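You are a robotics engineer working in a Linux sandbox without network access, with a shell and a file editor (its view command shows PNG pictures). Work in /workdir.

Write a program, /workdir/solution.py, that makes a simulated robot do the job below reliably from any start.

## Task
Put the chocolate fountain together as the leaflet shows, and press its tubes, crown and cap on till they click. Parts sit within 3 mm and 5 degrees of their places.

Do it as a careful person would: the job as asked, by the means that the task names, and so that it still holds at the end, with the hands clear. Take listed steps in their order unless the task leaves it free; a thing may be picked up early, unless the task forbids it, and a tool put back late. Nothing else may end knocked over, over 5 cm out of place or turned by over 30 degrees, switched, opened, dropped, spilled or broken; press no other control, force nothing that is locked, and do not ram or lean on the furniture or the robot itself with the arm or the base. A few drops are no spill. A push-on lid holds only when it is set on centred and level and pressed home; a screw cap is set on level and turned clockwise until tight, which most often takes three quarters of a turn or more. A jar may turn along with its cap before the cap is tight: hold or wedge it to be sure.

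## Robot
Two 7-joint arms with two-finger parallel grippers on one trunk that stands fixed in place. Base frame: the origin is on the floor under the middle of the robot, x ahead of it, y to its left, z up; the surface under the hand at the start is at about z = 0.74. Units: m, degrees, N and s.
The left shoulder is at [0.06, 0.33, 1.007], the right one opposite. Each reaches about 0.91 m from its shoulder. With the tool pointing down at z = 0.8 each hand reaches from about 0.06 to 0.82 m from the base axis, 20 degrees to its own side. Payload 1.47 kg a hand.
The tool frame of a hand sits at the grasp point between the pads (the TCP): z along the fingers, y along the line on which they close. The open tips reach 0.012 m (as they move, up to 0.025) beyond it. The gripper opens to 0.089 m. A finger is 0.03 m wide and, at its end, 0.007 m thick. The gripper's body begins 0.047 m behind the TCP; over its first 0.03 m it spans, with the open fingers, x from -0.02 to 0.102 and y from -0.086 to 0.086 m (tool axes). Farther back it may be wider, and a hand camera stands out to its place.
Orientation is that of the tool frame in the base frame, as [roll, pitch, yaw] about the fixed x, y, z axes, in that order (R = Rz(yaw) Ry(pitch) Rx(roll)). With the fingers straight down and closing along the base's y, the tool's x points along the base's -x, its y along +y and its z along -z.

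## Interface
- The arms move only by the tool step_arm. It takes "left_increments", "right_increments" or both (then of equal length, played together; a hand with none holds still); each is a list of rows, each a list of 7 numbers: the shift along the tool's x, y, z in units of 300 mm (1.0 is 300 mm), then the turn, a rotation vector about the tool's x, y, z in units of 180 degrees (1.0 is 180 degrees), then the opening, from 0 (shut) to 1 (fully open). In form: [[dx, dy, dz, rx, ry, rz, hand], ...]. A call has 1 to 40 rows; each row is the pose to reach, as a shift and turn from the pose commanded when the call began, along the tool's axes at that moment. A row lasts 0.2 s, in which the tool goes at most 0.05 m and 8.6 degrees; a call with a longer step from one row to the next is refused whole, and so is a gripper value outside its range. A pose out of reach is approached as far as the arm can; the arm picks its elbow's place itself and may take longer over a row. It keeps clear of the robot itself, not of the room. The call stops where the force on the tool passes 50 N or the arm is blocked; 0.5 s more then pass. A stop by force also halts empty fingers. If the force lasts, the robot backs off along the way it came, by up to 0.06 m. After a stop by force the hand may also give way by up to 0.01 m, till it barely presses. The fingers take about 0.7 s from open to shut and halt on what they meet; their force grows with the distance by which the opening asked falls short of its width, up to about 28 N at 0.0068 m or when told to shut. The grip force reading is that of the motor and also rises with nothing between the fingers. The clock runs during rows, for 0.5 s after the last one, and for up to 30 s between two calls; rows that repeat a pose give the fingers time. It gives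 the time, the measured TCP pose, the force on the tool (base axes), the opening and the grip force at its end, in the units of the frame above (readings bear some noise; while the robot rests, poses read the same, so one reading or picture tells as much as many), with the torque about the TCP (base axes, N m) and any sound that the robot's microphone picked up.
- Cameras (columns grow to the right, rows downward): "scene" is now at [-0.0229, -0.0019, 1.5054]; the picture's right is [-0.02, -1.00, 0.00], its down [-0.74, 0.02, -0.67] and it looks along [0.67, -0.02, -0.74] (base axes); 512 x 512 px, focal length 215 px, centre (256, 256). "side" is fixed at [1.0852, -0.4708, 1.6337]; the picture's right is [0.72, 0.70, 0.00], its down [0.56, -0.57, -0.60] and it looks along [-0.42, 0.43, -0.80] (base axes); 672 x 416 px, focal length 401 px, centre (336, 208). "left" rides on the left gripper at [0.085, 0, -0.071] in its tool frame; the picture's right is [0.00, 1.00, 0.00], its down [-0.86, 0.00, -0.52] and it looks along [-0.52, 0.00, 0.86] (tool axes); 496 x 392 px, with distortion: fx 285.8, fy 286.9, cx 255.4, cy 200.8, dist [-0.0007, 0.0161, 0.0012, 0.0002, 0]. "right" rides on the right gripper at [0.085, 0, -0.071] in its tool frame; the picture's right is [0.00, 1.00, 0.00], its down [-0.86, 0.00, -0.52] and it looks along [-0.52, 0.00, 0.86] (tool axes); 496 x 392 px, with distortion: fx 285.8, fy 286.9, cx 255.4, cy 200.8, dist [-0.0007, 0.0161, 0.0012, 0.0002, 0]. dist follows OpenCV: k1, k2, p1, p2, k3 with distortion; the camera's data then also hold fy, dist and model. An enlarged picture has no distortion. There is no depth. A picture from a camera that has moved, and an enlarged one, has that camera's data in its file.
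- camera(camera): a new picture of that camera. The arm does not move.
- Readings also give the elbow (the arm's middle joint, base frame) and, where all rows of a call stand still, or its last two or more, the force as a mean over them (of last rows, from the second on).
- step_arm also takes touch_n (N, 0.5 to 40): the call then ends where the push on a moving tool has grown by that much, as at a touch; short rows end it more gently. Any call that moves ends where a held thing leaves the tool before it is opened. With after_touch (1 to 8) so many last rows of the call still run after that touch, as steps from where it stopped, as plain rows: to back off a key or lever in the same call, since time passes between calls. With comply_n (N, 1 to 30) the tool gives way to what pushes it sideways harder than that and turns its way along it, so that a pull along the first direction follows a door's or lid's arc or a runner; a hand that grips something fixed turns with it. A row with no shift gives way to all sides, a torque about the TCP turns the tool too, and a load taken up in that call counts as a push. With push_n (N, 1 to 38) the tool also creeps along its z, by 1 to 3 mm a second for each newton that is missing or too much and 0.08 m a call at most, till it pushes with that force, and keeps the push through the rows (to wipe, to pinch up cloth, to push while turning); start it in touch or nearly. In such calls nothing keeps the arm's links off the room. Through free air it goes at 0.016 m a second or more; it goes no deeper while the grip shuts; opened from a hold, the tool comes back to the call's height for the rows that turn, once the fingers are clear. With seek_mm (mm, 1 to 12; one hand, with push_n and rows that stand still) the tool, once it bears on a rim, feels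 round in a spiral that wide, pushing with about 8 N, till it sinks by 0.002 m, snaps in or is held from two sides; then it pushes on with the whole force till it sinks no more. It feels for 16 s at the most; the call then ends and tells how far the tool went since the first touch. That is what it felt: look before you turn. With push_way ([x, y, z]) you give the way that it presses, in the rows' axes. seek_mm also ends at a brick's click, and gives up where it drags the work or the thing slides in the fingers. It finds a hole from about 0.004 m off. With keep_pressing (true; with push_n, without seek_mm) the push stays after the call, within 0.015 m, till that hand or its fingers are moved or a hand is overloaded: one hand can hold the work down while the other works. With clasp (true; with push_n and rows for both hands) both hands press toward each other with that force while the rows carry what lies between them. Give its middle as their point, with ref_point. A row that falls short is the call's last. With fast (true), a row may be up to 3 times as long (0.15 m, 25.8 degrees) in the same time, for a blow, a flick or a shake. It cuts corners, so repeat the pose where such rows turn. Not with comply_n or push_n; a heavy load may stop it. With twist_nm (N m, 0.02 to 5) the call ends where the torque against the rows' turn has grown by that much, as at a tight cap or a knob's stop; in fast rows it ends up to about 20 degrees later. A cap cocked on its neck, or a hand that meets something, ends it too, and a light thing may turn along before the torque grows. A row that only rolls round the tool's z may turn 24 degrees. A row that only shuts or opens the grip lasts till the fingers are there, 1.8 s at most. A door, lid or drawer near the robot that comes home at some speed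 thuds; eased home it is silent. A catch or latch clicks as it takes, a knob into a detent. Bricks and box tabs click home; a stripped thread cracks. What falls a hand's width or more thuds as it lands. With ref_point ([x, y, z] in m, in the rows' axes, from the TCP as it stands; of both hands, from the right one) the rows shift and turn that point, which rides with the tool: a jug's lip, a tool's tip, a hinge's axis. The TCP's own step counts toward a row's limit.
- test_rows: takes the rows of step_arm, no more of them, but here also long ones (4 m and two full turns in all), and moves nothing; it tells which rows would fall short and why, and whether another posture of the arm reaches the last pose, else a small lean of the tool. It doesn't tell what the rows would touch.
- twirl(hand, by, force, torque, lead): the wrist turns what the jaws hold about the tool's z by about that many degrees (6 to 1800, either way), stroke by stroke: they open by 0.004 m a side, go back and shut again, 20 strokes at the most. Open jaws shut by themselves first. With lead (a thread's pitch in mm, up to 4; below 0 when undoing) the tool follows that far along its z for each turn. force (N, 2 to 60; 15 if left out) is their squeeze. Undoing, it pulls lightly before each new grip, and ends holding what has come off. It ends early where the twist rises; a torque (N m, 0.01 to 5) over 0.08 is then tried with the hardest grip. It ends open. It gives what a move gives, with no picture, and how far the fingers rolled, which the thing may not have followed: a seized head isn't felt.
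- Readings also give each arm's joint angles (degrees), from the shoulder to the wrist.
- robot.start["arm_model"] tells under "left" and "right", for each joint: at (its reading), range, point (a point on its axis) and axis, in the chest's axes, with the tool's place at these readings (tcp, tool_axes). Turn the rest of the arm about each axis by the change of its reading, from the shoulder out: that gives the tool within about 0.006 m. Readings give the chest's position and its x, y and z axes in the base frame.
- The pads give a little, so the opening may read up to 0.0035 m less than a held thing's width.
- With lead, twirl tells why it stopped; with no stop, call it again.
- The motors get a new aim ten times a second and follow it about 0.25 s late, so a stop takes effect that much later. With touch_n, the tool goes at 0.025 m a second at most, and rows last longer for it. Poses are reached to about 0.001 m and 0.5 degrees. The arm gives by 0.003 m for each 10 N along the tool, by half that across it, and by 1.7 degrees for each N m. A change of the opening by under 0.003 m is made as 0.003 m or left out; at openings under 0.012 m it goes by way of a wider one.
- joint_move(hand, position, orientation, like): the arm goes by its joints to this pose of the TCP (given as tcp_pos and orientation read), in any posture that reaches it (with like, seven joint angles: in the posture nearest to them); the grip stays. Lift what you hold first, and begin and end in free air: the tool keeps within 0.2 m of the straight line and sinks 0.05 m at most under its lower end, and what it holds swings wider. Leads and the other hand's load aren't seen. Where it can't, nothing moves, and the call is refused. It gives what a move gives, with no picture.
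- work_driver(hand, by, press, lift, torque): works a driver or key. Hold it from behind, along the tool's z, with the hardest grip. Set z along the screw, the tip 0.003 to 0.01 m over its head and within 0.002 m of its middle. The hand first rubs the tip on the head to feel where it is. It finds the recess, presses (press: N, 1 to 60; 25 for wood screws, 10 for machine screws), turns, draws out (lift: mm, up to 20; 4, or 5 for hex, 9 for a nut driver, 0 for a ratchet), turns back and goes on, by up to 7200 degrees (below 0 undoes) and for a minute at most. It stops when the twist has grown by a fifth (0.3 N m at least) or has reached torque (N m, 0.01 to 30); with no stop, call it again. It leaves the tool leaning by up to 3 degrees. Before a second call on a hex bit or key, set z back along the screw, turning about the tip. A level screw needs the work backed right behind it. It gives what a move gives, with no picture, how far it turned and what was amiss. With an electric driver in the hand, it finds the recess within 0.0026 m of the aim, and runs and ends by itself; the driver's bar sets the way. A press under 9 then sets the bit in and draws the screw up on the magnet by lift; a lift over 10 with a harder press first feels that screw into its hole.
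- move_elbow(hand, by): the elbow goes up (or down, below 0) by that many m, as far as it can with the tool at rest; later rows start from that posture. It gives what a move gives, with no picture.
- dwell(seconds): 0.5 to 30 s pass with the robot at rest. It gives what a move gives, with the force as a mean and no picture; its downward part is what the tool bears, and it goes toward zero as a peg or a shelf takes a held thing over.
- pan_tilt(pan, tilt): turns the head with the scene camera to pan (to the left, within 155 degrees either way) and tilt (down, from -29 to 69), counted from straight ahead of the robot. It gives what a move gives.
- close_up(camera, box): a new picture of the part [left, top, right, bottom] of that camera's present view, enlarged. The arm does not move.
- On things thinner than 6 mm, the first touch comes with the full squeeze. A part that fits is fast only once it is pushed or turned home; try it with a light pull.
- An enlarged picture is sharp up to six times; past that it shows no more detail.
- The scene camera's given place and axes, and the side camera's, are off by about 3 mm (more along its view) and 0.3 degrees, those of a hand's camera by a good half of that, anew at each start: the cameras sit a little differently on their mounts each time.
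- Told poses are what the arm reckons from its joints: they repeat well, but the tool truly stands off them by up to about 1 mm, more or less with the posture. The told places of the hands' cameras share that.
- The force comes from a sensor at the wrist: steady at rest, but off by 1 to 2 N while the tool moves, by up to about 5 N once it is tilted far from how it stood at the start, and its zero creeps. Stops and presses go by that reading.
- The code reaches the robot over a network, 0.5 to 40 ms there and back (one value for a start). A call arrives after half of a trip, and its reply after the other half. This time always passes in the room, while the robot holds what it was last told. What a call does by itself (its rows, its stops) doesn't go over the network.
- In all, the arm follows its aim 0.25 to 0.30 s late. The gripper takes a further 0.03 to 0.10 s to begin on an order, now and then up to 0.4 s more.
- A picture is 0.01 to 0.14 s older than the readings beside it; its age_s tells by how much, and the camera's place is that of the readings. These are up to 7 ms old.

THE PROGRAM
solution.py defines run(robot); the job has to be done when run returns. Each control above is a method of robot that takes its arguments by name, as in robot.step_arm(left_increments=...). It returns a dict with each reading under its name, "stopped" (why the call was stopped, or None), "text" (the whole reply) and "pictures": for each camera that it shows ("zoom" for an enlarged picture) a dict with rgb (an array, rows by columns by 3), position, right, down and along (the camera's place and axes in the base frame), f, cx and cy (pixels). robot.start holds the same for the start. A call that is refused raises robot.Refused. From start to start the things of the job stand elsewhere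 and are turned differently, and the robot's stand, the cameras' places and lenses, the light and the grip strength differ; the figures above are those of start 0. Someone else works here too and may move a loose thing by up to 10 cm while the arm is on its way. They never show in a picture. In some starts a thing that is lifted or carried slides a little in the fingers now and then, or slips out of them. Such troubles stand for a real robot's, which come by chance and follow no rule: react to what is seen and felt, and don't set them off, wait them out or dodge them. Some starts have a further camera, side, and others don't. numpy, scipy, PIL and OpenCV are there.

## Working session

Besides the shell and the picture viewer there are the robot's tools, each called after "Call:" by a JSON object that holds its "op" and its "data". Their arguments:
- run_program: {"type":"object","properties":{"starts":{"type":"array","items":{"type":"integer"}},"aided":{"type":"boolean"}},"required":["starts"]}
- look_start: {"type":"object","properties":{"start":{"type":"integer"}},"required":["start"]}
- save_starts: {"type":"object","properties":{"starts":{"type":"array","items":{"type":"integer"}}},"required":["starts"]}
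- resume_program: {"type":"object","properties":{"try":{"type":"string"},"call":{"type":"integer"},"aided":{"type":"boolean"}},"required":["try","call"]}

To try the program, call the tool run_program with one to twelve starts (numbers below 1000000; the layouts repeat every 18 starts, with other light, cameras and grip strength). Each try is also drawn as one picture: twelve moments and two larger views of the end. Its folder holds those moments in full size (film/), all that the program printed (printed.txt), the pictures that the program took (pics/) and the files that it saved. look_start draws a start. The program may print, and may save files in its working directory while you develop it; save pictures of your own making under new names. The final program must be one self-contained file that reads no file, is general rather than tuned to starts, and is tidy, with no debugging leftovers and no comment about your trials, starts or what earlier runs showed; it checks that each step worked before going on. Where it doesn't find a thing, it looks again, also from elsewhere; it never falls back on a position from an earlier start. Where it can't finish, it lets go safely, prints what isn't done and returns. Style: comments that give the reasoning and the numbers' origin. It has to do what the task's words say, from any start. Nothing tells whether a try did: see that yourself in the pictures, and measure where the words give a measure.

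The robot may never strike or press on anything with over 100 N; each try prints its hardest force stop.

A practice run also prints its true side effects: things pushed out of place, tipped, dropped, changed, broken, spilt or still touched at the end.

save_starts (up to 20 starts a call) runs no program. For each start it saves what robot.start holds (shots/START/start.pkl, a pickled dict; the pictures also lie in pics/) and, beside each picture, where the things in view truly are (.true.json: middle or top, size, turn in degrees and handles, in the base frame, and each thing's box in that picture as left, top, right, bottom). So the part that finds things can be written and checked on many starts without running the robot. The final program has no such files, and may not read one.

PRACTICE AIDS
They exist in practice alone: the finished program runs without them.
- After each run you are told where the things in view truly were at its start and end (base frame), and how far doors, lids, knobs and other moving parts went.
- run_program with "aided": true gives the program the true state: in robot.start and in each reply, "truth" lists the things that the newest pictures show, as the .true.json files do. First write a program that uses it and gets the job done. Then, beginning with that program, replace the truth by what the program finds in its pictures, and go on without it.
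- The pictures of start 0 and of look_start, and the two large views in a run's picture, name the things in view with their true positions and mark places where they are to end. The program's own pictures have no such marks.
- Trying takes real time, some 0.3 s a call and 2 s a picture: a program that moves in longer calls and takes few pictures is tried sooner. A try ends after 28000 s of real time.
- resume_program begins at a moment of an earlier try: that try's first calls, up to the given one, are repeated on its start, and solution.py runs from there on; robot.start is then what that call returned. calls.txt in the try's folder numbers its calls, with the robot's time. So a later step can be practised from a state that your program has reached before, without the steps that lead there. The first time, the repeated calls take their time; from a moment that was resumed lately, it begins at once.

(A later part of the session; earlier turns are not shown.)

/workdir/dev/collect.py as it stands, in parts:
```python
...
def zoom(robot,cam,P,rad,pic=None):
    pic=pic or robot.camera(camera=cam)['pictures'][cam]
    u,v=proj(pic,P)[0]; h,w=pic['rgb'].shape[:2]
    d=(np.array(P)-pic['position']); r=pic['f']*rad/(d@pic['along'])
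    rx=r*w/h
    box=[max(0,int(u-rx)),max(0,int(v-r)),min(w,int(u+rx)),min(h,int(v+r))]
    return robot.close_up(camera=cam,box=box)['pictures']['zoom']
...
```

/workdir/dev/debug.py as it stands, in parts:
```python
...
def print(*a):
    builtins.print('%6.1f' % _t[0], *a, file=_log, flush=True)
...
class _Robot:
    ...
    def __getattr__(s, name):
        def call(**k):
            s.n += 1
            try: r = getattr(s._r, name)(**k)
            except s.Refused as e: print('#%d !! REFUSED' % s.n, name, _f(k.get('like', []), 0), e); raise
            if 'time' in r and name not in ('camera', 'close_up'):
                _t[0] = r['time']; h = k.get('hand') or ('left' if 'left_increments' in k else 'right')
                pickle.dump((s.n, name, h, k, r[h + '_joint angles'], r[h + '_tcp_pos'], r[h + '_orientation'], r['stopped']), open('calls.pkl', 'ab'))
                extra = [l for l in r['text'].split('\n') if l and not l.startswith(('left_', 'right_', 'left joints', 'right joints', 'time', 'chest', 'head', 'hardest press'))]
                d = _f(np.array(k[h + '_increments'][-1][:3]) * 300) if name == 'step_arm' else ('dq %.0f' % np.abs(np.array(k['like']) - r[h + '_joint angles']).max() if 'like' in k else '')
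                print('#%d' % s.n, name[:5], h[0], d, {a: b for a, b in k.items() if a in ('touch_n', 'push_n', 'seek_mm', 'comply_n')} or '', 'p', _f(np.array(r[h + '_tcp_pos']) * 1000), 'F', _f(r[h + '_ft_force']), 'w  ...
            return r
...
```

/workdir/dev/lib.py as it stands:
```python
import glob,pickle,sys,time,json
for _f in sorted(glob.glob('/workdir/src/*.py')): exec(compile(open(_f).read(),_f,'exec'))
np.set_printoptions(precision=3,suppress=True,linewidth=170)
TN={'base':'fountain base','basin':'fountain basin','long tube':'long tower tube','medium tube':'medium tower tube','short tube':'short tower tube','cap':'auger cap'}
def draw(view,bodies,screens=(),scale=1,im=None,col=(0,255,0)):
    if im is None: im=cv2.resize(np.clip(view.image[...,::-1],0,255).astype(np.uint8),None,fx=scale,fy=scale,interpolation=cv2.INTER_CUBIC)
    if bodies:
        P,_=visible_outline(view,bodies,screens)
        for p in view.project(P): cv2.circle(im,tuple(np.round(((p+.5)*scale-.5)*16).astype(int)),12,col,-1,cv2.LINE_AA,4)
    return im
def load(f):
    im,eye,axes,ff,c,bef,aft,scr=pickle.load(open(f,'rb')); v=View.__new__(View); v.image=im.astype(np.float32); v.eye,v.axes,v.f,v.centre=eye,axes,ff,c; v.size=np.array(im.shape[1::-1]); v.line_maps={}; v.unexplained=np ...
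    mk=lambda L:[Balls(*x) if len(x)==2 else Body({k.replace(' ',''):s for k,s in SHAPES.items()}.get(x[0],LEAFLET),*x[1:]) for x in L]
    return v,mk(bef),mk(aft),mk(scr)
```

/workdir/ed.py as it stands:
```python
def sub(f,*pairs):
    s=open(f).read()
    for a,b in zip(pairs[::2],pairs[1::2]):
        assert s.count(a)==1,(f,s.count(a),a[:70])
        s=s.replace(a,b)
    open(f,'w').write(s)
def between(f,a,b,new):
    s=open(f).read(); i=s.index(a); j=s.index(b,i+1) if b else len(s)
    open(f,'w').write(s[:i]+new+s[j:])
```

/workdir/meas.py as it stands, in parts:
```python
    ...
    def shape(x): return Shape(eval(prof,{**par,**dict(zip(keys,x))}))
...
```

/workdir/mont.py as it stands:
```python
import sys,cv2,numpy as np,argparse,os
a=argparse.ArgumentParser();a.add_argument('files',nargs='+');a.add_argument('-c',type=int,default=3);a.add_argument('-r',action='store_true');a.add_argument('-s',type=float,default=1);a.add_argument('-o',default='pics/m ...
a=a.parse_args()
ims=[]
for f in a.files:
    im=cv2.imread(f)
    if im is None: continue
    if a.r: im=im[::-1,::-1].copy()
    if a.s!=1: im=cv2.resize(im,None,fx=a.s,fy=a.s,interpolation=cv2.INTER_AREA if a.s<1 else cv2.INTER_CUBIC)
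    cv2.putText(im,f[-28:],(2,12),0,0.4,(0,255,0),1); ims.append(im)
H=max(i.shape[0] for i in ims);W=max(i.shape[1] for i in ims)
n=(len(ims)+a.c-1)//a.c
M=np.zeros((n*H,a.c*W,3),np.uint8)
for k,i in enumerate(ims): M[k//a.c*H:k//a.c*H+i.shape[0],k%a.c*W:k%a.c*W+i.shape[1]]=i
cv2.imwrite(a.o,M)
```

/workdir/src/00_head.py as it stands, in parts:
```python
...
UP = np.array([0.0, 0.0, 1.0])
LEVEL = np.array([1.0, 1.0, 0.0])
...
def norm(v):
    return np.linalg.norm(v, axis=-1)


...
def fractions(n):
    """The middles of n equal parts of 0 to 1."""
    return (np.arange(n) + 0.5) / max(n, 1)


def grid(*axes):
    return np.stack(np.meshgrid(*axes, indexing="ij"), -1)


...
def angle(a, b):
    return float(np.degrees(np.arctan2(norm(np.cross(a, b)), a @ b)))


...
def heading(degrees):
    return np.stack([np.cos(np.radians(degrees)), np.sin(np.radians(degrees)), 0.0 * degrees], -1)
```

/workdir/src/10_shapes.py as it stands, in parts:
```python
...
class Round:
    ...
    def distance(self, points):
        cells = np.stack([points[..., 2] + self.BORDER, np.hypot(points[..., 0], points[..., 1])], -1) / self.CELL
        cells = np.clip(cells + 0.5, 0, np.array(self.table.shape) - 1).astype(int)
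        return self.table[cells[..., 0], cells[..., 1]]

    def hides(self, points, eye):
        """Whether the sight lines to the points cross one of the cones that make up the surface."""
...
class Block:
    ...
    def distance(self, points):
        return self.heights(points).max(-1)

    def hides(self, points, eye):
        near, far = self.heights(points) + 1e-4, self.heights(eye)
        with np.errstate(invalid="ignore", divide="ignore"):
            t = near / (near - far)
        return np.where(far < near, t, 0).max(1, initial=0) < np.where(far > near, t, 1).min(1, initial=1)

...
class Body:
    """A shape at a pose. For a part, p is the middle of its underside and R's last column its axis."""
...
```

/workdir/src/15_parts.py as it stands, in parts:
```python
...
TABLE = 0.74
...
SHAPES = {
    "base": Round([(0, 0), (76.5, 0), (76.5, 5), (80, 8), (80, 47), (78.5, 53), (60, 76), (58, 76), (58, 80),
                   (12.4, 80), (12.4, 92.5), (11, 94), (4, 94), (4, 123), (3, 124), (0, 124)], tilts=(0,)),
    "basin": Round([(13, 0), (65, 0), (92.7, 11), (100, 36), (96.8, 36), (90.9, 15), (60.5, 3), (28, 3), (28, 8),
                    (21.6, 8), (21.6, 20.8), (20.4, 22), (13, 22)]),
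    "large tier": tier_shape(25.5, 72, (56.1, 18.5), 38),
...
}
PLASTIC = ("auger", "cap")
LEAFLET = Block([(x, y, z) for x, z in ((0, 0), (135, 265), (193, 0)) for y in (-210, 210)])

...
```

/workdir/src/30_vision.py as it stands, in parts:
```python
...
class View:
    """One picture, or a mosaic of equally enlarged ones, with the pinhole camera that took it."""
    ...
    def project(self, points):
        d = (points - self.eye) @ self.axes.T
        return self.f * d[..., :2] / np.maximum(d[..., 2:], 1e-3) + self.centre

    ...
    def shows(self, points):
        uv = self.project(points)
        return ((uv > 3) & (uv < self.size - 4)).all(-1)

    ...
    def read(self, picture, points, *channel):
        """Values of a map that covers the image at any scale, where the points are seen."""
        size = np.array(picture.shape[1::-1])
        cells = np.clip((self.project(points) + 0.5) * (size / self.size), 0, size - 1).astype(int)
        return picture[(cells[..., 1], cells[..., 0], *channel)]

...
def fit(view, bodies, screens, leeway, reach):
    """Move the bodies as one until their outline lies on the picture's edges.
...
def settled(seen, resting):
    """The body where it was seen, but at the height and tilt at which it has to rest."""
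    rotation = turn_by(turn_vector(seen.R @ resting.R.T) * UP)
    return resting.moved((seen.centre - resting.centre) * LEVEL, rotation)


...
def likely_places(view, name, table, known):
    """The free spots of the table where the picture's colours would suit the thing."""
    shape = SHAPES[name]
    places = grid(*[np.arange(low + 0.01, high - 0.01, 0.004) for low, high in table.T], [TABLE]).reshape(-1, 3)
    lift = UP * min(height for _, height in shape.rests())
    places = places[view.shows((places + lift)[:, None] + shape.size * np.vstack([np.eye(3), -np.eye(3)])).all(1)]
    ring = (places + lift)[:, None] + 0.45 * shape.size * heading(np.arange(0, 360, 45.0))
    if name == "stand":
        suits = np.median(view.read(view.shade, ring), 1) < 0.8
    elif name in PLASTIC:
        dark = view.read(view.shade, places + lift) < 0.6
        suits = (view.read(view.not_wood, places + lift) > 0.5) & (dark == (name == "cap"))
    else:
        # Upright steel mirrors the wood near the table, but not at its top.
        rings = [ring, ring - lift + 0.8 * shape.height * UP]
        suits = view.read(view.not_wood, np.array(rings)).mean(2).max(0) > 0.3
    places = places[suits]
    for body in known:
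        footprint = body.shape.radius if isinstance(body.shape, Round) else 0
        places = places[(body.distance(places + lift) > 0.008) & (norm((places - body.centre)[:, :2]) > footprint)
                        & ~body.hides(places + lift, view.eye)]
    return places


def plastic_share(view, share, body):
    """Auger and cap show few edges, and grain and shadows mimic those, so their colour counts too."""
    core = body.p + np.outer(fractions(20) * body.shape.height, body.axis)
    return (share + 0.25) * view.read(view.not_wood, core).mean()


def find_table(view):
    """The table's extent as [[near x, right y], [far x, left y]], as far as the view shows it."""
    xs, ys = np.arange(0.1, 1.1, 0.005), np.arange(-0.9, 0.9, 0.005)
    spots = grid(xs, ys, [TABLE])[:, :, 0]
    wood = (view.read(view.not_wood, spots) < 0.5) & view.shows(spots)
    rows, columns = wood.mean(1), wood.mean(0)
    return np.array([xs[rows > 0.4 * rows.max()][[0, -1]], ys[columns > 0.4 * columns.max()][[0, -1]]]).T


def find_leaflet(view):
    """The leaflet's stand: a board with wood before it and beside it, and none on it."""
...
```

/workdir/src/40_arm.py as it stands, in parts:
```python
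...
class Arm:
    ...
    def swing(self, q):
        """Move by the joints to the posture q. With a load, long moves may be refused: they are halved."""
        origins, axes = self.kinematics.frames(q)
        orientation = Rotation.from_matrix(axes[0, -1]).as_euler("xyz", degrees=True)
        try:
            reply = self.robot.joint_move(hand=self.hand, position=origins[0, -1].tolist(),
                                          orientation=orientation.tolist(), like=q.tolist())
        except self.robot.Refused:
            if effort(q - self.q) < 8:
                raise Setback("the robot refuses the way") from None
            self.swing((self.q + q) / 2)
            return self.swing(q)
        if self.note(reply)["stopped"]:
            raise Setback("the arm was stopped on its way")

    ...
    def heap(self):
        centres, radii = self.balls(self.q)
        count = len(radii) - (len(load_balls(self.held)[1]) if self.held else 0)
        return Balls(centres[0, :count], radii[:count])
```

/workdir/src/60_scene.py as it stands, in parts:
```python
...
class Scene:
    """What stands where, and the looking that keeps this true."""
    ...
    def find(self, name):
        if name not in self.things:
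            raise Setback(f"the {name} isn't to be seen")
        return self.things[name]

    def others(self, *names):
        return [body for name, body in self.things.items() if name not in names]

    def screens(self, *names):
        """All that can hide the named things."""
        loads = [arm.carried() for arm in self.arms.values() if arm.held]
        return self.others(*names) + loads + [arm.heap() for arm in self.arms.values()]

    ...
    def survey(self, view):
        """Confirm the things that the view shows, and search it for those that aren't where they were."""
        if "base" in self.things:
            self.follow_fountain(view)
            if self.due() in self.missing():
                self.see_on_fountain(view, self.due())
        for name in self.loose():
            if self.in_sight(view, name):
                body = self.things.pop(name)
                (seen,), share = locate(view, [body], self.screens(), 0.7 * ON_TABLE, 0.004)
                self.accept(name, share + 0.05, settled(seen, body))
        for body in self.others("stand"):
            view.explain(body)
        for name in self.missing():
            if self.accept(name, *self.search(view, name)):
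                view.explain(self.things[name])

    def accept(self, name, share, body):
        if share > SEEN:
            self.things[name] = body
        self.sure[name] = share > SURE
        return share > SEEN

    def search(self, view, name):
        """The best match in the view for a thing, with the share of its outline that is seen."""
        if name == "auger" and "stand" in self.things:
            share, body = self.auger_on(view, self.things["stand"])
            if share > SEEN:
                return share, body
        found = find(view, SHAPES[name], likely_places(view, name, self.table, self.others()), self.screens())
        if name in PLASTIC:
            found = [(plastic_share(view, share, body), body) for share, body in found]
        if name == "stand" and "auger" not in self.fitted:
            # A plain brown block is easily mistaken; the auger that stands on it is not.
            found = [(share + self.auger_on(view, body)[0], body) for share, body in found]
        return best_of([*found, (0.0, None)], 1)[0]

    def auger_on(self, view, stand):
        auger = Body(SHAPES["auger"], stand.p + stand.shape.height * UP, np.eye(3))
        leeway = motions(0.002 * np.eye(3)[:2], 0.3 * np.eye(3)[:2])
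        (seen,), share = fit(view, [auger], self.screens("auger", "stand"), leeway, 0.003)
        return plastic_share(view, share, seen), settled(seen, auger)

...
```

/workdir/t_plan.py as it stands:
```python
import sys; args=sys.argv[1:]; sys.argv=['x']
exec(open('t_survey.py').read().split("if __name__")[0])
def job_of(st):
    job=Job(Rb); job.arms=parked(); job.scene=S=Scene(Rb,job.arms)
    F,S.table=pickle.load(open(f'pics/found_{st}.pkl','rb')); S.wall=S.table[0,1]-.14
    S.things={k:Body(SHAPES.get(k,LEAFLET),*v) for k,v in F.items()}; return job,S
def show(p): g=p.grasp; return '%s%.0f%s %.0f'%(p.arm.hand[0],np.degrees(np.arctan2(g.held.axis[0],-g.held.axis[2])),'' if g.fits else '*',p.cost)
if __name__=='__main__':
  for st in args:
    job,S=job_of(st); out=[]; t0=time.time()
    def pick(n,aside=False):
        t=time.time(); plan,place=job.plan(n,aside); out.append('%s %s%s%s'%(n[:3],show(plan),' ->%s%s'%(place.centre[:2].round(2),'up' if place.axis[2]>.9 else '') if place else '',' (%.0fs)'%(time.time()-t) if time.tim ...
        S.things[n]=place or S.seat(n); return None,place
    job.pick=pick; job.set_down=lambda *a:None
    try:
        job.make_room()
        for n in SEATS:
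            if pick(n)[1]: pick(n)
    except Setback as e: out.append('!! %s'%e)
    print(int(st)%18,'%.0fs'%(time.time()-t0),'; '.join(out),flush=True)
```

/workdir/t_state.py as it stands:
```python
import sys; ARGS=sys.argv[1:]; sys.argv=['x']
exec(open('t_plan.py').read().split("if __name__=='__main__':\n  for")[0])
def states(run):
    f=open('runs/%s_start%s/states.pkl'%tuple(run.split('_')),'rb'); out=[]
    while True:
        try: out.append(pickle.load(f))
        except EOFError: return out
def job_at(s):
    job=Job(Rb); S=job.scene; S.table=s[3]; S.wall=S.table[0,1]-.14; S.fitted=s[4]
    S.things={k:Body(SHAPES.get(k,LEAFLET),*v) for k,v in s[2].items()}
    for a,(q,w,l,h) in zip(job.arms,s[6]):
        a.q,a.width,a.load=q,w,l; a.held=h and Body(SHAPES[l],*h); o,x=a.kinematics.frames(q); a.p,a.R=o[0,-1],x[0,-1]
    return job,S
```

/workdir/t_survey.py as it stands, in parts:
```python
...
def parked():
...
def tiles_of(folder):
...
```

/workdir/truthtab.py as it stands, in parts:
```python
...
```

View /workdir/pics/m.png

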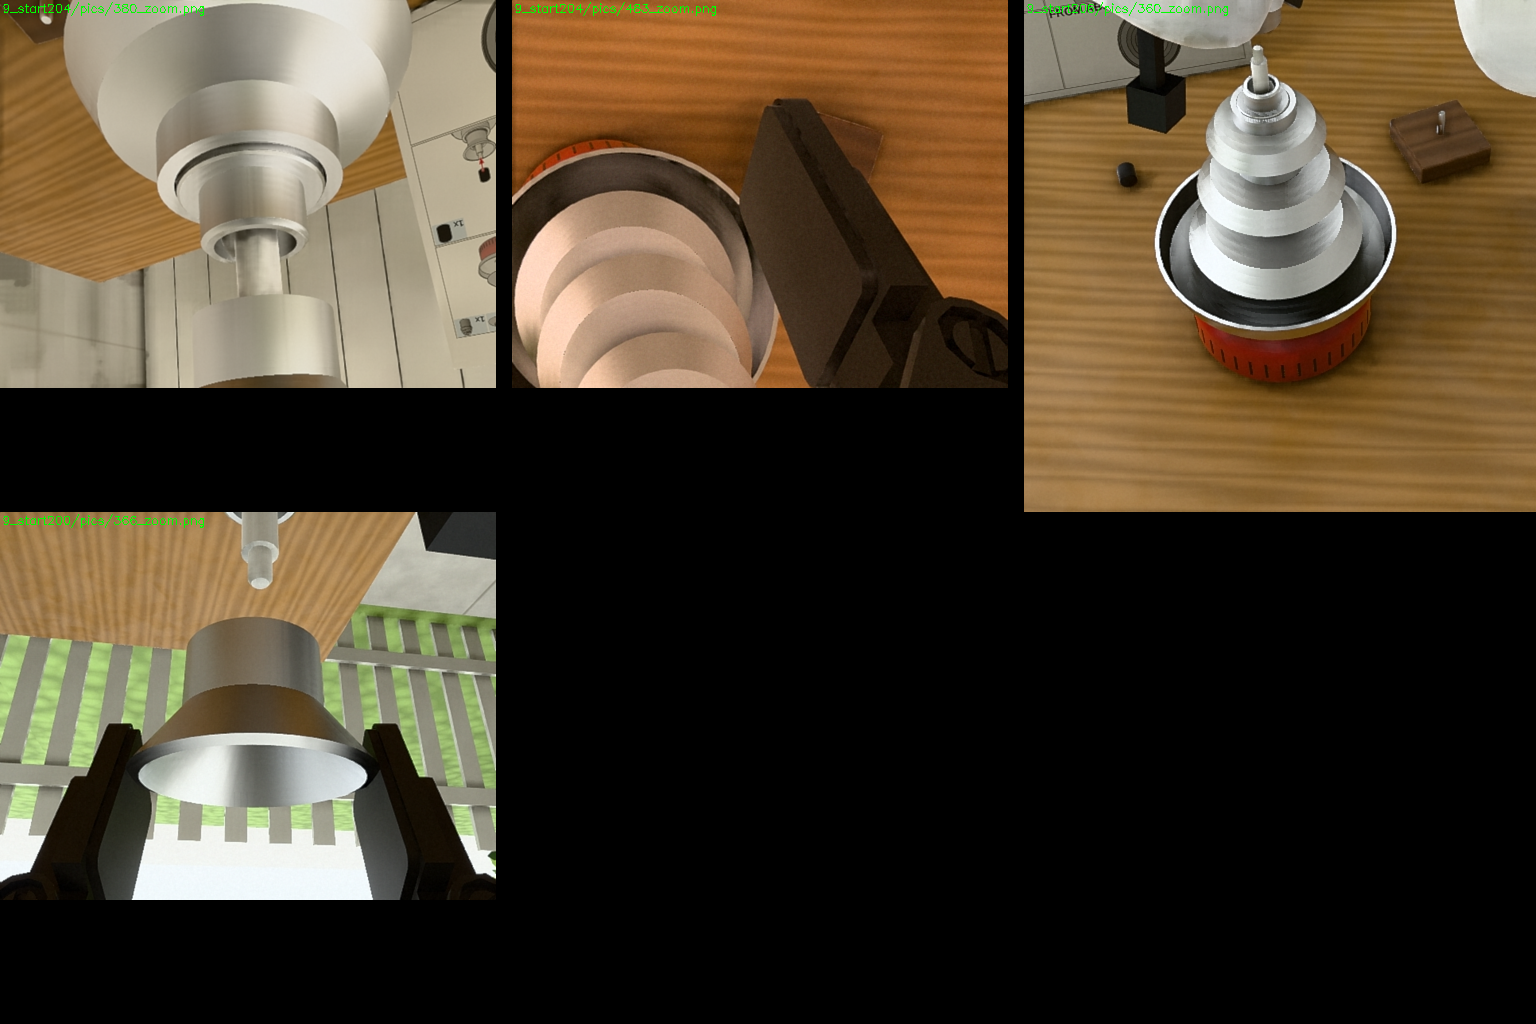

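```bash
cd /workdir && cat > picat.py <<'E'
"""python3 picat.py 019_206 CALL...: the first picture that the hand took after that call."""
import sys,glob,json,pickle,numpy as np
from scipy.spatial.transform import Rotation as Ro
d='runs/%s_start%s/'%tuple(sys.argv[1].split('_')); f=open(d+'calls.pkl','rb'); C={}
try:
    while 1: c=pickle.load(f); C[c[0]]=c
except EOFError: pass
J=[(j,np.array(json.load(open(j))['position'])) for j in sorted(glob.glob(d+'pics/*zoom.json'))]
for n in sys.argv[2:]:
    c=C[int(n)]; eye=np.array(c[5])+Ro.from_euler('xyz',c[6],degrees=True).apply([.085,0,-.071])
    print(min(J,key=lambda j:round(np.linalg.norm(j[1]-eye),3))[0].replace('.json','.png'))
E
python3 mont.py -c 3 -s 1 $(python3 picat.py 019_204 379) $(python3 picat.py 019_206 359) $(python3 picat.py 019_200 $(grep -B1 "SETBACK in pick the cap" runs/019_start200/log.txt | grep -oE '#[0-9]+' | tr -d '#')); ls runs/019_start204/*survey*; python3 - <<'E'
import sys; sys.argv=['x']
exec(open('t_state.py').read())
for r in ('019_204','019_206','019_208','019_200'):
    last=None
    for s in states(r):
        c=s[2].get('cap')
        if c:
            b=Body(SHAPES['cap'],*c); t='%s yaw %.0f tilt %.0f'%(b.centre,np.degrees(np.arctan2(b.axis[1],b.axis[0])),angle(b.axis,UP))
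            if t!=last: print(r,s[0],s[1],t)
            last=t
E
```

```text
runs/019_start204/v003_survey.jpg
runs/019_start204/v008_survey.jpg
runs/019_start204/v113_survey.jpg
runs/019_start204/v118_survey.jpg
runs/019_start204/v119_survey.jpg
runs/019_start204/v120_survey.jpg
runs/019_start204/v121_survey.jpg
runs/019_start204/v122_survey.jpg
runs/019_start204/v123_survey.jpg
runs/019_start204/v124_survey.jpg
runs/019_start204/v129_survey.jpg
runs/019_start204/v130_survey.jpg
runs/019_start204/v131_survey.jpg
019_204 pick 26 [ 0.627 -0.032  0.749] yaw -91 tilt 90
019_204 pick 51 [ 0.629 -0.032  0.749] yaw -91 tilt 90
019_204 press_down 391 [0.568 0.08  1.053] yaw 0 tilt 0
019_204 press 399 [0.565 0.079 1.053] yaw 0 tilt 0
019_204 pick 448 [ 0.664 -0.372  0.749] yaw 33 tilt 90
019_204 press_down 494 [0.565 0.079 1.053] yaw 0 tilt 0
019_204 press 502 [0.565 0.078 1.053] yaw 0 tilt 0
019_204 pick 551 [0.664 0.089 0.749] yaw -34 tilt 90
019_206 pick 27 [0.679 0.239 0.751] yaw 0 tilt 0
019_206 pick 279 [0.68  0.239 0.751] yaw 0 tilt 0
019_208 pick 26 [0.85  0.05  0.749] yaw -86 tilt 90
019_208 pick 336 [0.849 0.05  0.749] yaw -86 tilt 90
019_208 pick 344 [0.85  0.05  0.749] yaw -86 tilt 90
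019_208 pick 352 [0.849 0.05  0.749] yaw -86 tilt 90
019_208 pick 360 [0.85  0.05  0.749] yaw -86 tilt 90
019_208 pick 368 [0.849 0.05  0.749] yaw -86 tilt 90
019_200 pick 25 [0.593 0.053 0.749] yaw -20 tilt 90
019_200 pick 284 [0.661 0.372 0.749] yaw -33 tilt 90
019_200 pick 377 [0.592 0.054 0.749] yaw 161 tilt 90
019_200 press_down 405 [0.419 0.178 1.053] yaw 0 tilt 0
019_200 press 416 [0.419 0.179 1.053] yaw 0 tilt 0
```

View /workdir/pics/m.png

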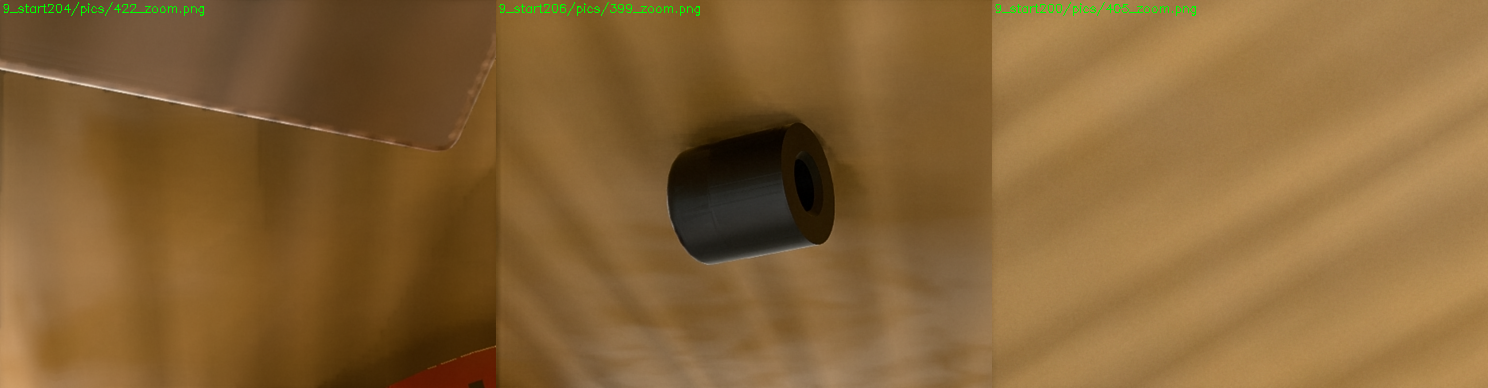

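```bash
cd /workdir && cat t_survey.py; ls runs/019_start208/*survey* runs/019_start200/*survey* | head -12; python3 mont.py -c 2 -s 0.75 runs/019_start204/v003_survey.jpg runs/019_start208/v003_survey.jpg $(ls runs/019_start200/*survey* | sed -n 2p) runs/019_start204/v131_survey.jpg
```

```text
import os
os.environ['OMP_NUM_THREADS']=os.environ['OPENBLAS_NUM_THREADS']='1'
exec(open('dev/lib.py').read())
from truthtab import truth
class Rb: start=pickle.load(open('shots/0/start.pkl','rb'))
def parked():
    arms=[Arm(Rb,h) for h in HANDS]
    for a in arms:
        a.q=np.r_[PARK,-140.]; o,R=a.kinematics.frames(a.q); a.p,a.R=o[0,-1],R[0,-1]
    return arms
def pic(f):
    d=json.load(open(f[:-4]+'.json')); d={k:np.array(v) if isinstance(v,list) else v for k,v in d.items()}; d['rgb']=cv2.imread(f)[...,::-1]; return d
def tiles_of(folder):
    if os.path.exists(folder+'/survey.pkl'):
        _,tiles,T=pickle.load(open(folder+'/survey.pkl','rb')); return [t for _,t in tiles],T
    fs=sorted(glob.glob(folder+'/pics/*.png')); i=[k for k,f in enumerate(fs) if 'scene' in f][1]
    P=[pic(f) for f in fs[i+1:i+13]]; return [p for p in P if abs(p['f']-P[0]['f'])<1],truth(int(folder.split('start')[1])%18)
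if __name__=='__main__':
  for folder in sys.argv[1:]:
    tiles,T=tiles_of(folder); t0=time.time(); v=View(tiles); S=Scene(Rb,parked())
    S.table=find_table(v); S.things['leaflet']=find_leaflet(v)
    out=[]; _s=S.search
    def search(view,name):
        t=time.time(); r=_s(view,name); out.append('%.0f'%(100*r[0])); return r
    S.search=search
    S.survey(v); e0=(S.things['base'].centre-T['fountain base']['centre'])*1000
    for n in SHAPES:
        t=T.get(TN.get(n,n) if n!='stand' else 'auger')
        if n not in S.things: out.append('NO '+n)
        elif t and norm(((S.things[n].centre-t['centre'])*1000-e0)[:2])>5: out.append('BAD %s %s'%(n,((S.things[n].centre-t['centre'])*1000-e0).round()))
    st=int(folder.split('start')[1]); print(st,'%.0fs'%(time.time()-t0),' '.join(out),flush=True)
    pickle.dump(({k:(b.p-e0*[1,1,0]/1000,b.R) for k,b in S.things.items()},S.table),open('pics/found_%d.pkl'%st,'wb'))
    cv2.imwrite('pics/s_%d.jpg'%st,draw(v,list(S.things.values())))
runs/019_start200/v003_survey.jpg
runs/019_start200/v088_survey.jpg
runs/019_start200/v089_survey.jpg
runs/019_start200/v114_survey.jpg
runs/019_start208/v003_survey.jpg
runs/019_start208/v108_survey.jpg
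runs/019_start208/v109_survey.jpg
runs/019_start208/v110_survey.jpg
runs/019_start208/v111_survey.jpg
runs/019_start208/v112_survey.jpg
```

View /workdir/pics/m.png

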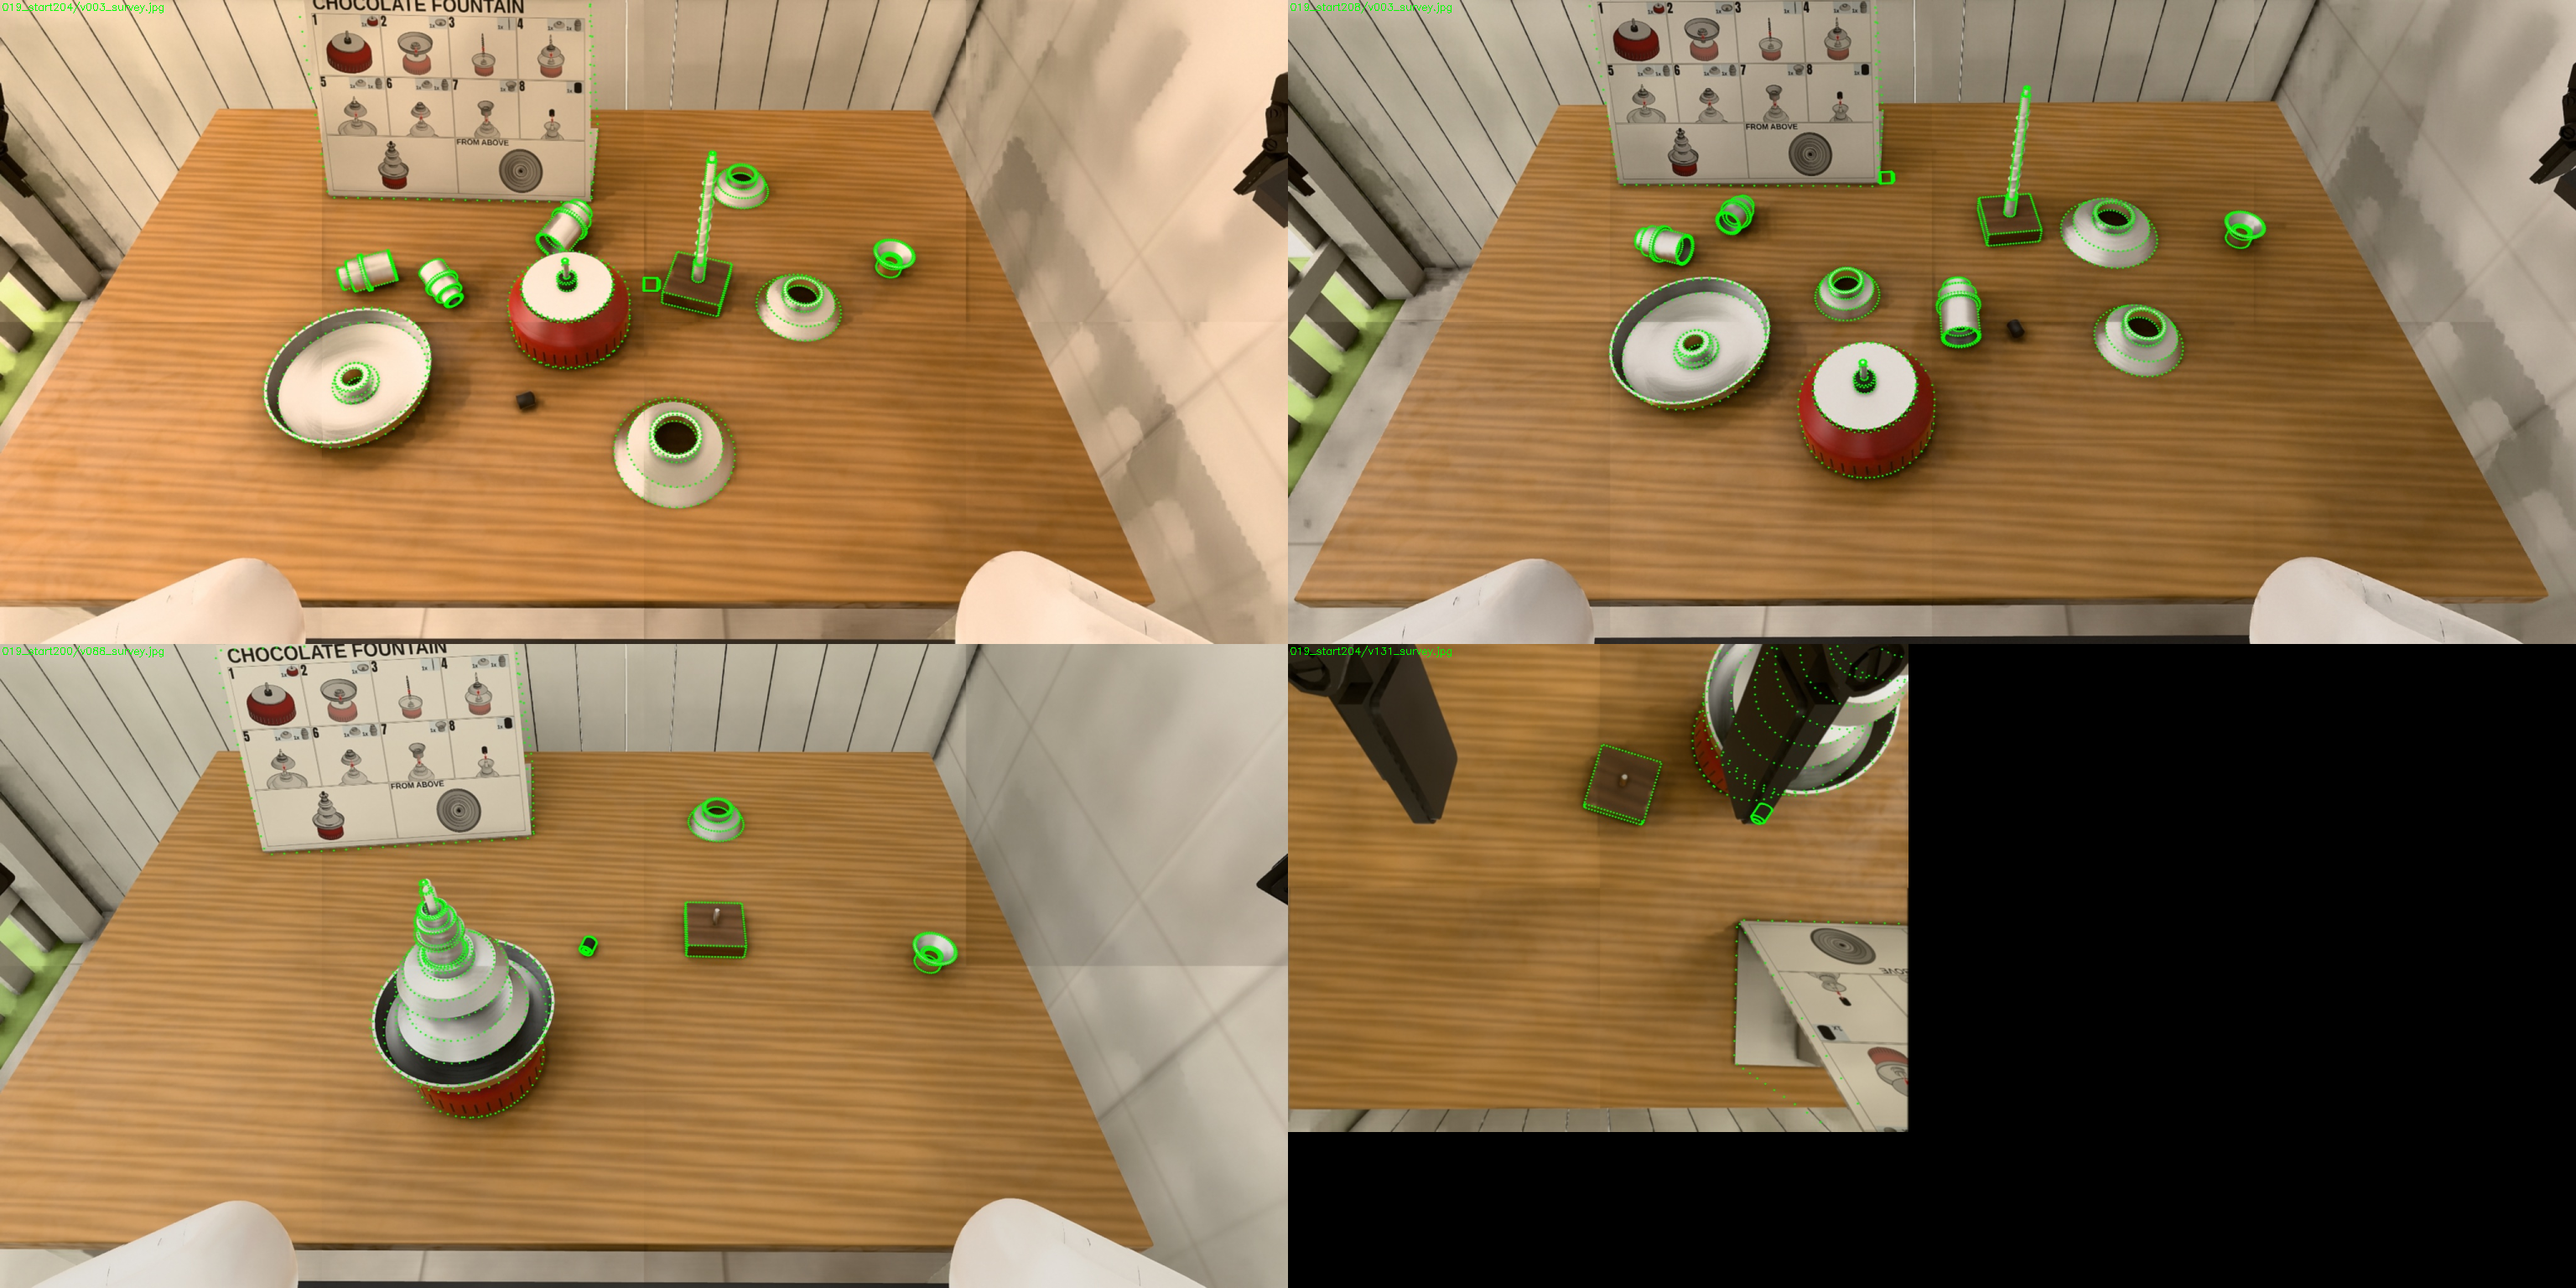

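```bash
cd /workdir && cat > /tmp/a.py <<'E'
import sys; sys.argv=['x']
exec(open('t_survey.py').read().split("if __name__")[0])
def darkness(view, centres):
    ring = heading(np.arange(0, 360, 30.0)) @ view.axes
    inner, outer = (view.read(view.image, centres[..., None,:] + r * ring).mean(-1) for r in (0.005, 0.021))
    return 1 - inner.mean(-1) / (np.quantile(outer, 0.25, axis=-1) + 1)
out=[]
for d in sorted(glob.glob('runs/*start*')):
    st=int(d.split('start')[1])
    if not (os.path.exists(d+'/survey.pkl') or d[5:8]>='018'): continue
    tiles,T=tiles_of(d); v=View(tiles)
    F,table=pickle.load(open(f'pics/found_{108+st%18}.pkl','rb')); B=[Body(SHAPES.get(k,LEAFLET),*x) for k,x in F.items() if k!='cap']
    P=grid(*[np.arange(low + 0.01, high - 0.01, 0.004) for low, high in table.T], [TABLE+.009]).reshape(-1, 3); P=P[v.shows(P)]
    s=darkness(v,P); P,s=P[s>.1],s[s>.1]; raw=s[norm(P-T['auger cap']['centre'])>.02].max()
    for b in B:
        k=(b.distance(P)>.008)&~b.hides(P,v.eye)&(norm((P-b.centre)[:,:2])>getattr(b.shape,'radius',0)); P,s=P[k],s[k]
    near=norm(P-T['auger cap']['centre'])<.02
    out.append('%d: %.2f/%.2f'%(st,s[near].max(initial=0),s[~near].max(initial=0)))
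print('  '.join(out))
for pat in ('see_on_fountain_cap','see_on_fountain_crown'):
    o=[]
    for f in sorted(glob.glob('runs/01[89]*/v*%s.jpg'%pat)):
        v,b,a,s=load(f[:f.index('_see')]+'.pkl'); c=np.r_[b[0].centre[:2],1.053]
        o.append('%s %.2f'%(f[14:22],darkness(v,c)))
    print(pat,*o,sep=', ')
E
python3 /tmp/a.py
```

```text
108: 0.73/0.43  109: 0.74/0.42  110: 0.80/0.51  111: 0.78/0.51  112: 0.79/0.49  113: 0.69/0.44  114: 0.73/0.57  115: 0.73/0.50  116: 0.82/0.43  117: 0.66/0.51  118: 0.76/0.40  119: 0.68/0.51  120: 0.73/0.49  121: 0.77/0.72  122: 0.67/0.46  123: 0.70/0.63  124: 0.70/0.43  125: 0.72/0.56  0: 0.69/0.34  1: 0.75/0.52  2: 0.76/0.48  3: 0.76/0.54  4: 0.69/0.45  5: 0.65/0.40  199: 0.71/0.44  200: 0.77/0.46  204: 0.72/0.56  205: 0.73/0.48  206: 0.83/0.47  207: 0.62/0.56  208: 0.67/0.50  209: 0.61/0.62
see_on_fountain_cap, 0/v135_s 0.66, 3/v123_s 0.71, 4/v149_s 0.85, 5/v142_s 0.83, 199/v137 0.78, 200/v133 0.87, 204/v116 -1.07, 204/v117 -1.07, 204/v127 -1.12, 204/v128 -1.12, 205/v127 0.79, 207/v146 0.92, 209/v141 0.73
see_on_fountain_crown, 0/v118_s -0.10, 3/v111_s -0.01, 4/v138_s -0.13, 5/v123_s -0.01, 199/v121 -0.14, 200/v111 -0.11, 204/v110 0.00, 205/v109 -0.25, 206/v115 -0.02, 207/v116 -0.08, 208/v105 -0.38, 209/v115 0.04, 209/v118 -0.90
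```

```bash
cd /workdir && cat > /tmp/e.py <<'E'
from ed import *
sub('src/30_vision.py','''    elif name in PLASTIC:
        dark = view.read(view.shade, places + lift) < 0.6
        suits = (view.read(view.not_wood, places + lift) > 0.5) & (dark == (name == "cap"))
''','''    elif name == "cap":
        suits = darkness(view, places + lift) > 0.35
    elif name == "auger":
        suits = (view.read(view.not_wood, places + lift) > 0.5) & (view.read(view.shade, places + lift) > 0.6)
''')
between('src/30_vision.py','def plastic_share','def find_table','''def darkness(view, centres):
    """How much darker (up to 1) spots of the cap's size are than most of what lies round them."""
    ring = heading(np.arange(0, 360, 30.0)) @ view.axes
    inner, outer = (view.read(view.image, centres[..., None, :] + r * ring).mean(-1) for r in (0.005, 0.021))
    return 1 - np.quantile(inner, 0.7, -1) / (np.quantile(outer, 0.2, -1) + 1)


def support(view, name, share, body):
    """How well the view bears out a fit. Auger and cap show few edges, so their colour counts too."""
    if name == "cap":
        return 0.3 * share + 0.7 * darkness(view, body.centre)
    if name == "auger":
        core = body.p + np.outer(fractions(20) * body.shape.height, body.axis)
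        return (share + 0.25) * view.read(view.not_wood, core).mean()
    return share


''')
sub('src/15_parts.py','PLASTIC = ("auger", "cap")\n','')
sub('src/60_scene.py','''        if name in PLASTIC:
            found = [(plastic_share(view, share, body), body) for share, body in found]
''','''        found = [(support(view, name, share, body), body) for share, body in found]
''','return plastic_share(view, share, seen), settled(seen, auger)','return support(view, "auger", share, seen), settled(seen, auger)',
'''                self.accept(name, share + 0.05, settled(seen, body))
''','''                # What hasn't moved keeps its pose, which may have been measured from closer by.
                moved = norm((seen.centre - body.centre) * LEVEL) > 0.004
                self.accept(name, support(view, name, share, seen) + 0.05, settled(seen, body) if moved else body)
''','''        found = find(view, SHAPES[name], likely_places(view, name, self.table, self.others()), self.screens())
''','''        places = likely_places(view, name, self.table, self.others())
        for arm in self.arms.values():
            places = places[~arm.heap().hides(places, view.eye)]
        found = find(view, SHAPES[name], places, self.screens())
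''')
E
python3 /tmp/e.py; cat > /tmp/a.py <<'E'
import sys; A=sys.argv[1:]; sys.argv=['x']
exec(open('t_survey.py').read().split("if __name__")[0])
out=[]
D=[d for d in sorted(glob.glob('runs/*start*')) if os.path.exists(d+'/survey.pkl') or d[5:8]>='018']
for d in D[int(A[0])::2]:
    st=int(d.split('start')[1])
    tiles,T=tiles_of(d); v=View(tiles); S=Scene(Rb,parked()); S.table=find_table(v); S.things['leaflet']=find_leaflet(v); S.survey(v)
    e0=S.things['base'].centre-T['fountain base']['centre']
    c=S.things['cap']; v.unexplained[:]=1; v.line_maps={}
    s2,b2=S.search(v,'cap'); del S.things['cap']; s1,b1=S.search(v,'cap')
    out.append('%d: %.2f/%.2f%s%s'%(st,s1,s2,' BAD' if norm((c.centre-e0-T['auger cap']['centre'])[:2])>.006 else '',b2.centre.round(2) if s2>.38 else ''))
print('  '.join(out))
E
python3 /tmp/a.py 0 > /tmp/a.txt 2>&1 & python3 /tmp/a.py 1; wait; cat /tmp/a.txt
```

```text
109: 0.60/0.00  111: 0.65/0.36  113: 0.50/0.28  115: 0.55/0.47 BAD[0.73 0.36 0.75]  117: 0.46/0.00  119: 0.47/0.42 BAD[0.76 0.26 0.75]  121: 0.69/0.00  123: 0.53/0.00  125: 0.49/0.00  1: 0.46/0.35  3: 0.50/0.37  5: 0.49/0.00 BAD  200: 0.62/0.00  205: 0.52/0.50[0.75 0.35 0.75]  207: 0.45/0.00  209: 0.49/0.38 BAD[0.75 0.25 0.75]
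108: 0.56/0.00  110: 0.68/0.33  112: 0.64/0.48[0.71 0.25 0.75]  114: 0.61/0.38[0.71 0.07 0.75]  116: 0.70/0.00  118: 0.55/0.29  120: 0.58/0.00  122: 0.49/0.42[0.39 0.04 0.75]  124: 0.61/0.00  0: 0.57/0.00  2: 0.66/0.00  4: 0.54/0.31  199: 0.53/0.00  204: 0.61/0.37  206: 0.61/0.28  208: 0.44/0.20
```

```bash
cd /workdir && cat > /tmp/b.py <<'E'
import sys; A=sys.argv[1:]; sys.argv=['x']
exec(open('t_survey.py').read().split("if __name__")[0])
rows=[]
for d in [sorted(glob.glob('runs/*start%s'%s))[-1] for s in (115,119,5,209,205,207,208,122)]:
    tiles,T=tiles_of(d); v=View(tiles); S=Scene(Rb,parked()); S.table=find_table(v); S.things['leaflet']=find_leaflet(v); S.survey(v)
    im=draw(v,list(S.things.values()),scale=3); raw=draw(v,[],scale=3); c=S.things['cap']; v.unexplained[:]=1; v.line_maps={}; s2,b2=S.search(v,'cap')
    cut=lambda im,p:cv2.getRectSubPix(im,(200,200),tuple(v.project(p)*3))
    rows.append(np.vstack([cut(raw,T['auger cap']['centre']),cut(im,c.centre),cut(im,(b2 or c).centre)]))
cv2.imwrite('pics/m.png',np.hstack(rows))
E
python3 /tmp/b.py
```

```text
(no output)
```

View /workdir/pics/m.png

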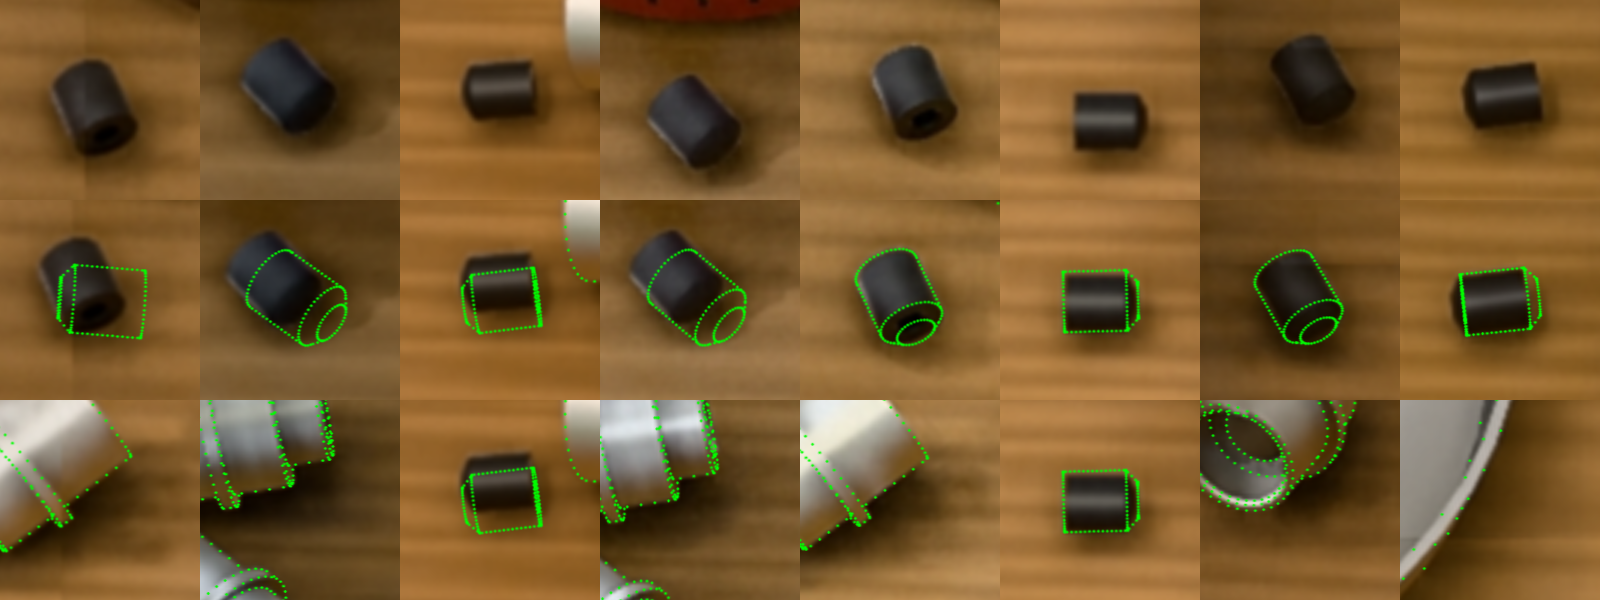

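```bash
cd /workdir && cat > /tmp/e.py <<'E'
from ed import *
between('src/30_vision.py','def darkness','def support','''def darkness(view, centres):
    """How much darker (up to 1) spots of the cap's size are than most of what lies round them.

    Red less most of the blue is low even in the cap's gloss, and stays high in shadows on the wood.
    """
    ring = heading(np.arange(0, 360, 30.0)) @ view.axes
    inner, outer = (view.read(view.image, centres[..., None, :] + r * ring) @ [1, 0, -0.7] for r in (0.0065, 0.021))
    return 1 - np.maximum(inner, 0).mean(-1) / np.maximum(np.quantile(outer, 0.25, -1), 1)


''')
sub('src/30_vision.py','darkness(view, places + lift) > 0.35','darkness(view, places + lift) > 0.45')
E
python3 /tmp/e.py; python3 /tmp/a.py 0 > /tmp/a.txt 2>&1 & python3 /tmp/a.py 1; wait; cat /tmp/a.txt; cat > /tmp/c.py <<'E'
exec(open('dev/lib.py').read())
for pat in ('see_on_fountain_cap','see_on_fountain_crown'):
    o=[]
    for f in sorted(glob.glob('runs/01[89]*/v*%s.jpg'%pat)):
        v,b,a,s=load(f[:f.index('_see')]+'.pkl'); c=np.r_[b[0].centre[:2],1.053]
        o.append('%.2f'%(darkness(v,c)))
    print(pat,*o,sep=', ')
E
python3 /tmp/c.py
```

```text
109: 0.72/0.00  111: 0.74/0.00  113: 0.69/0.00  115: 0.73/0.00  117: 0.67/0.00  119: 0.81/0.00  121: 0.74/0.00  123: 0.75/0.00  125: 0.69/0.00  1: 0.73/0.00  3: 0.68/0.00  5: 0.67/0.00  200: 0.72/0.00  205: 0.78/0.00  207: 0.69/0.00  209: 0.73/0.00
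108: 0.69/0.00  110: 0.72/0.00  112: 0.77/0.00  114: 0.71/0.00  116: 0.76/0.00  118: 0.72/0.00  120: 0.68/0.00  122: 0.71/0.00  124: 0.72/0.00  0: 0.68/0.00  2: 0.73/0.00  4: 0.72/0.00  199: 0.71/0.00  204: 0.69/0.00  206: 0.72/0.00  208: 0.65/0.00
see_on_fountain_cap, 0.67, 0.76, 0.71, 0.76, 0.77, 0.84, -0.01, -0.01, -0.01, -0.01, 0.93, 0.93, 0.78
see_on_fountain_crown, -0.05, -0.06, -0.10, -0.05, -0.12, -0.46, 0.02, -0.30, 0.06, -0.18, -0.28, 0.03, -0.54
```

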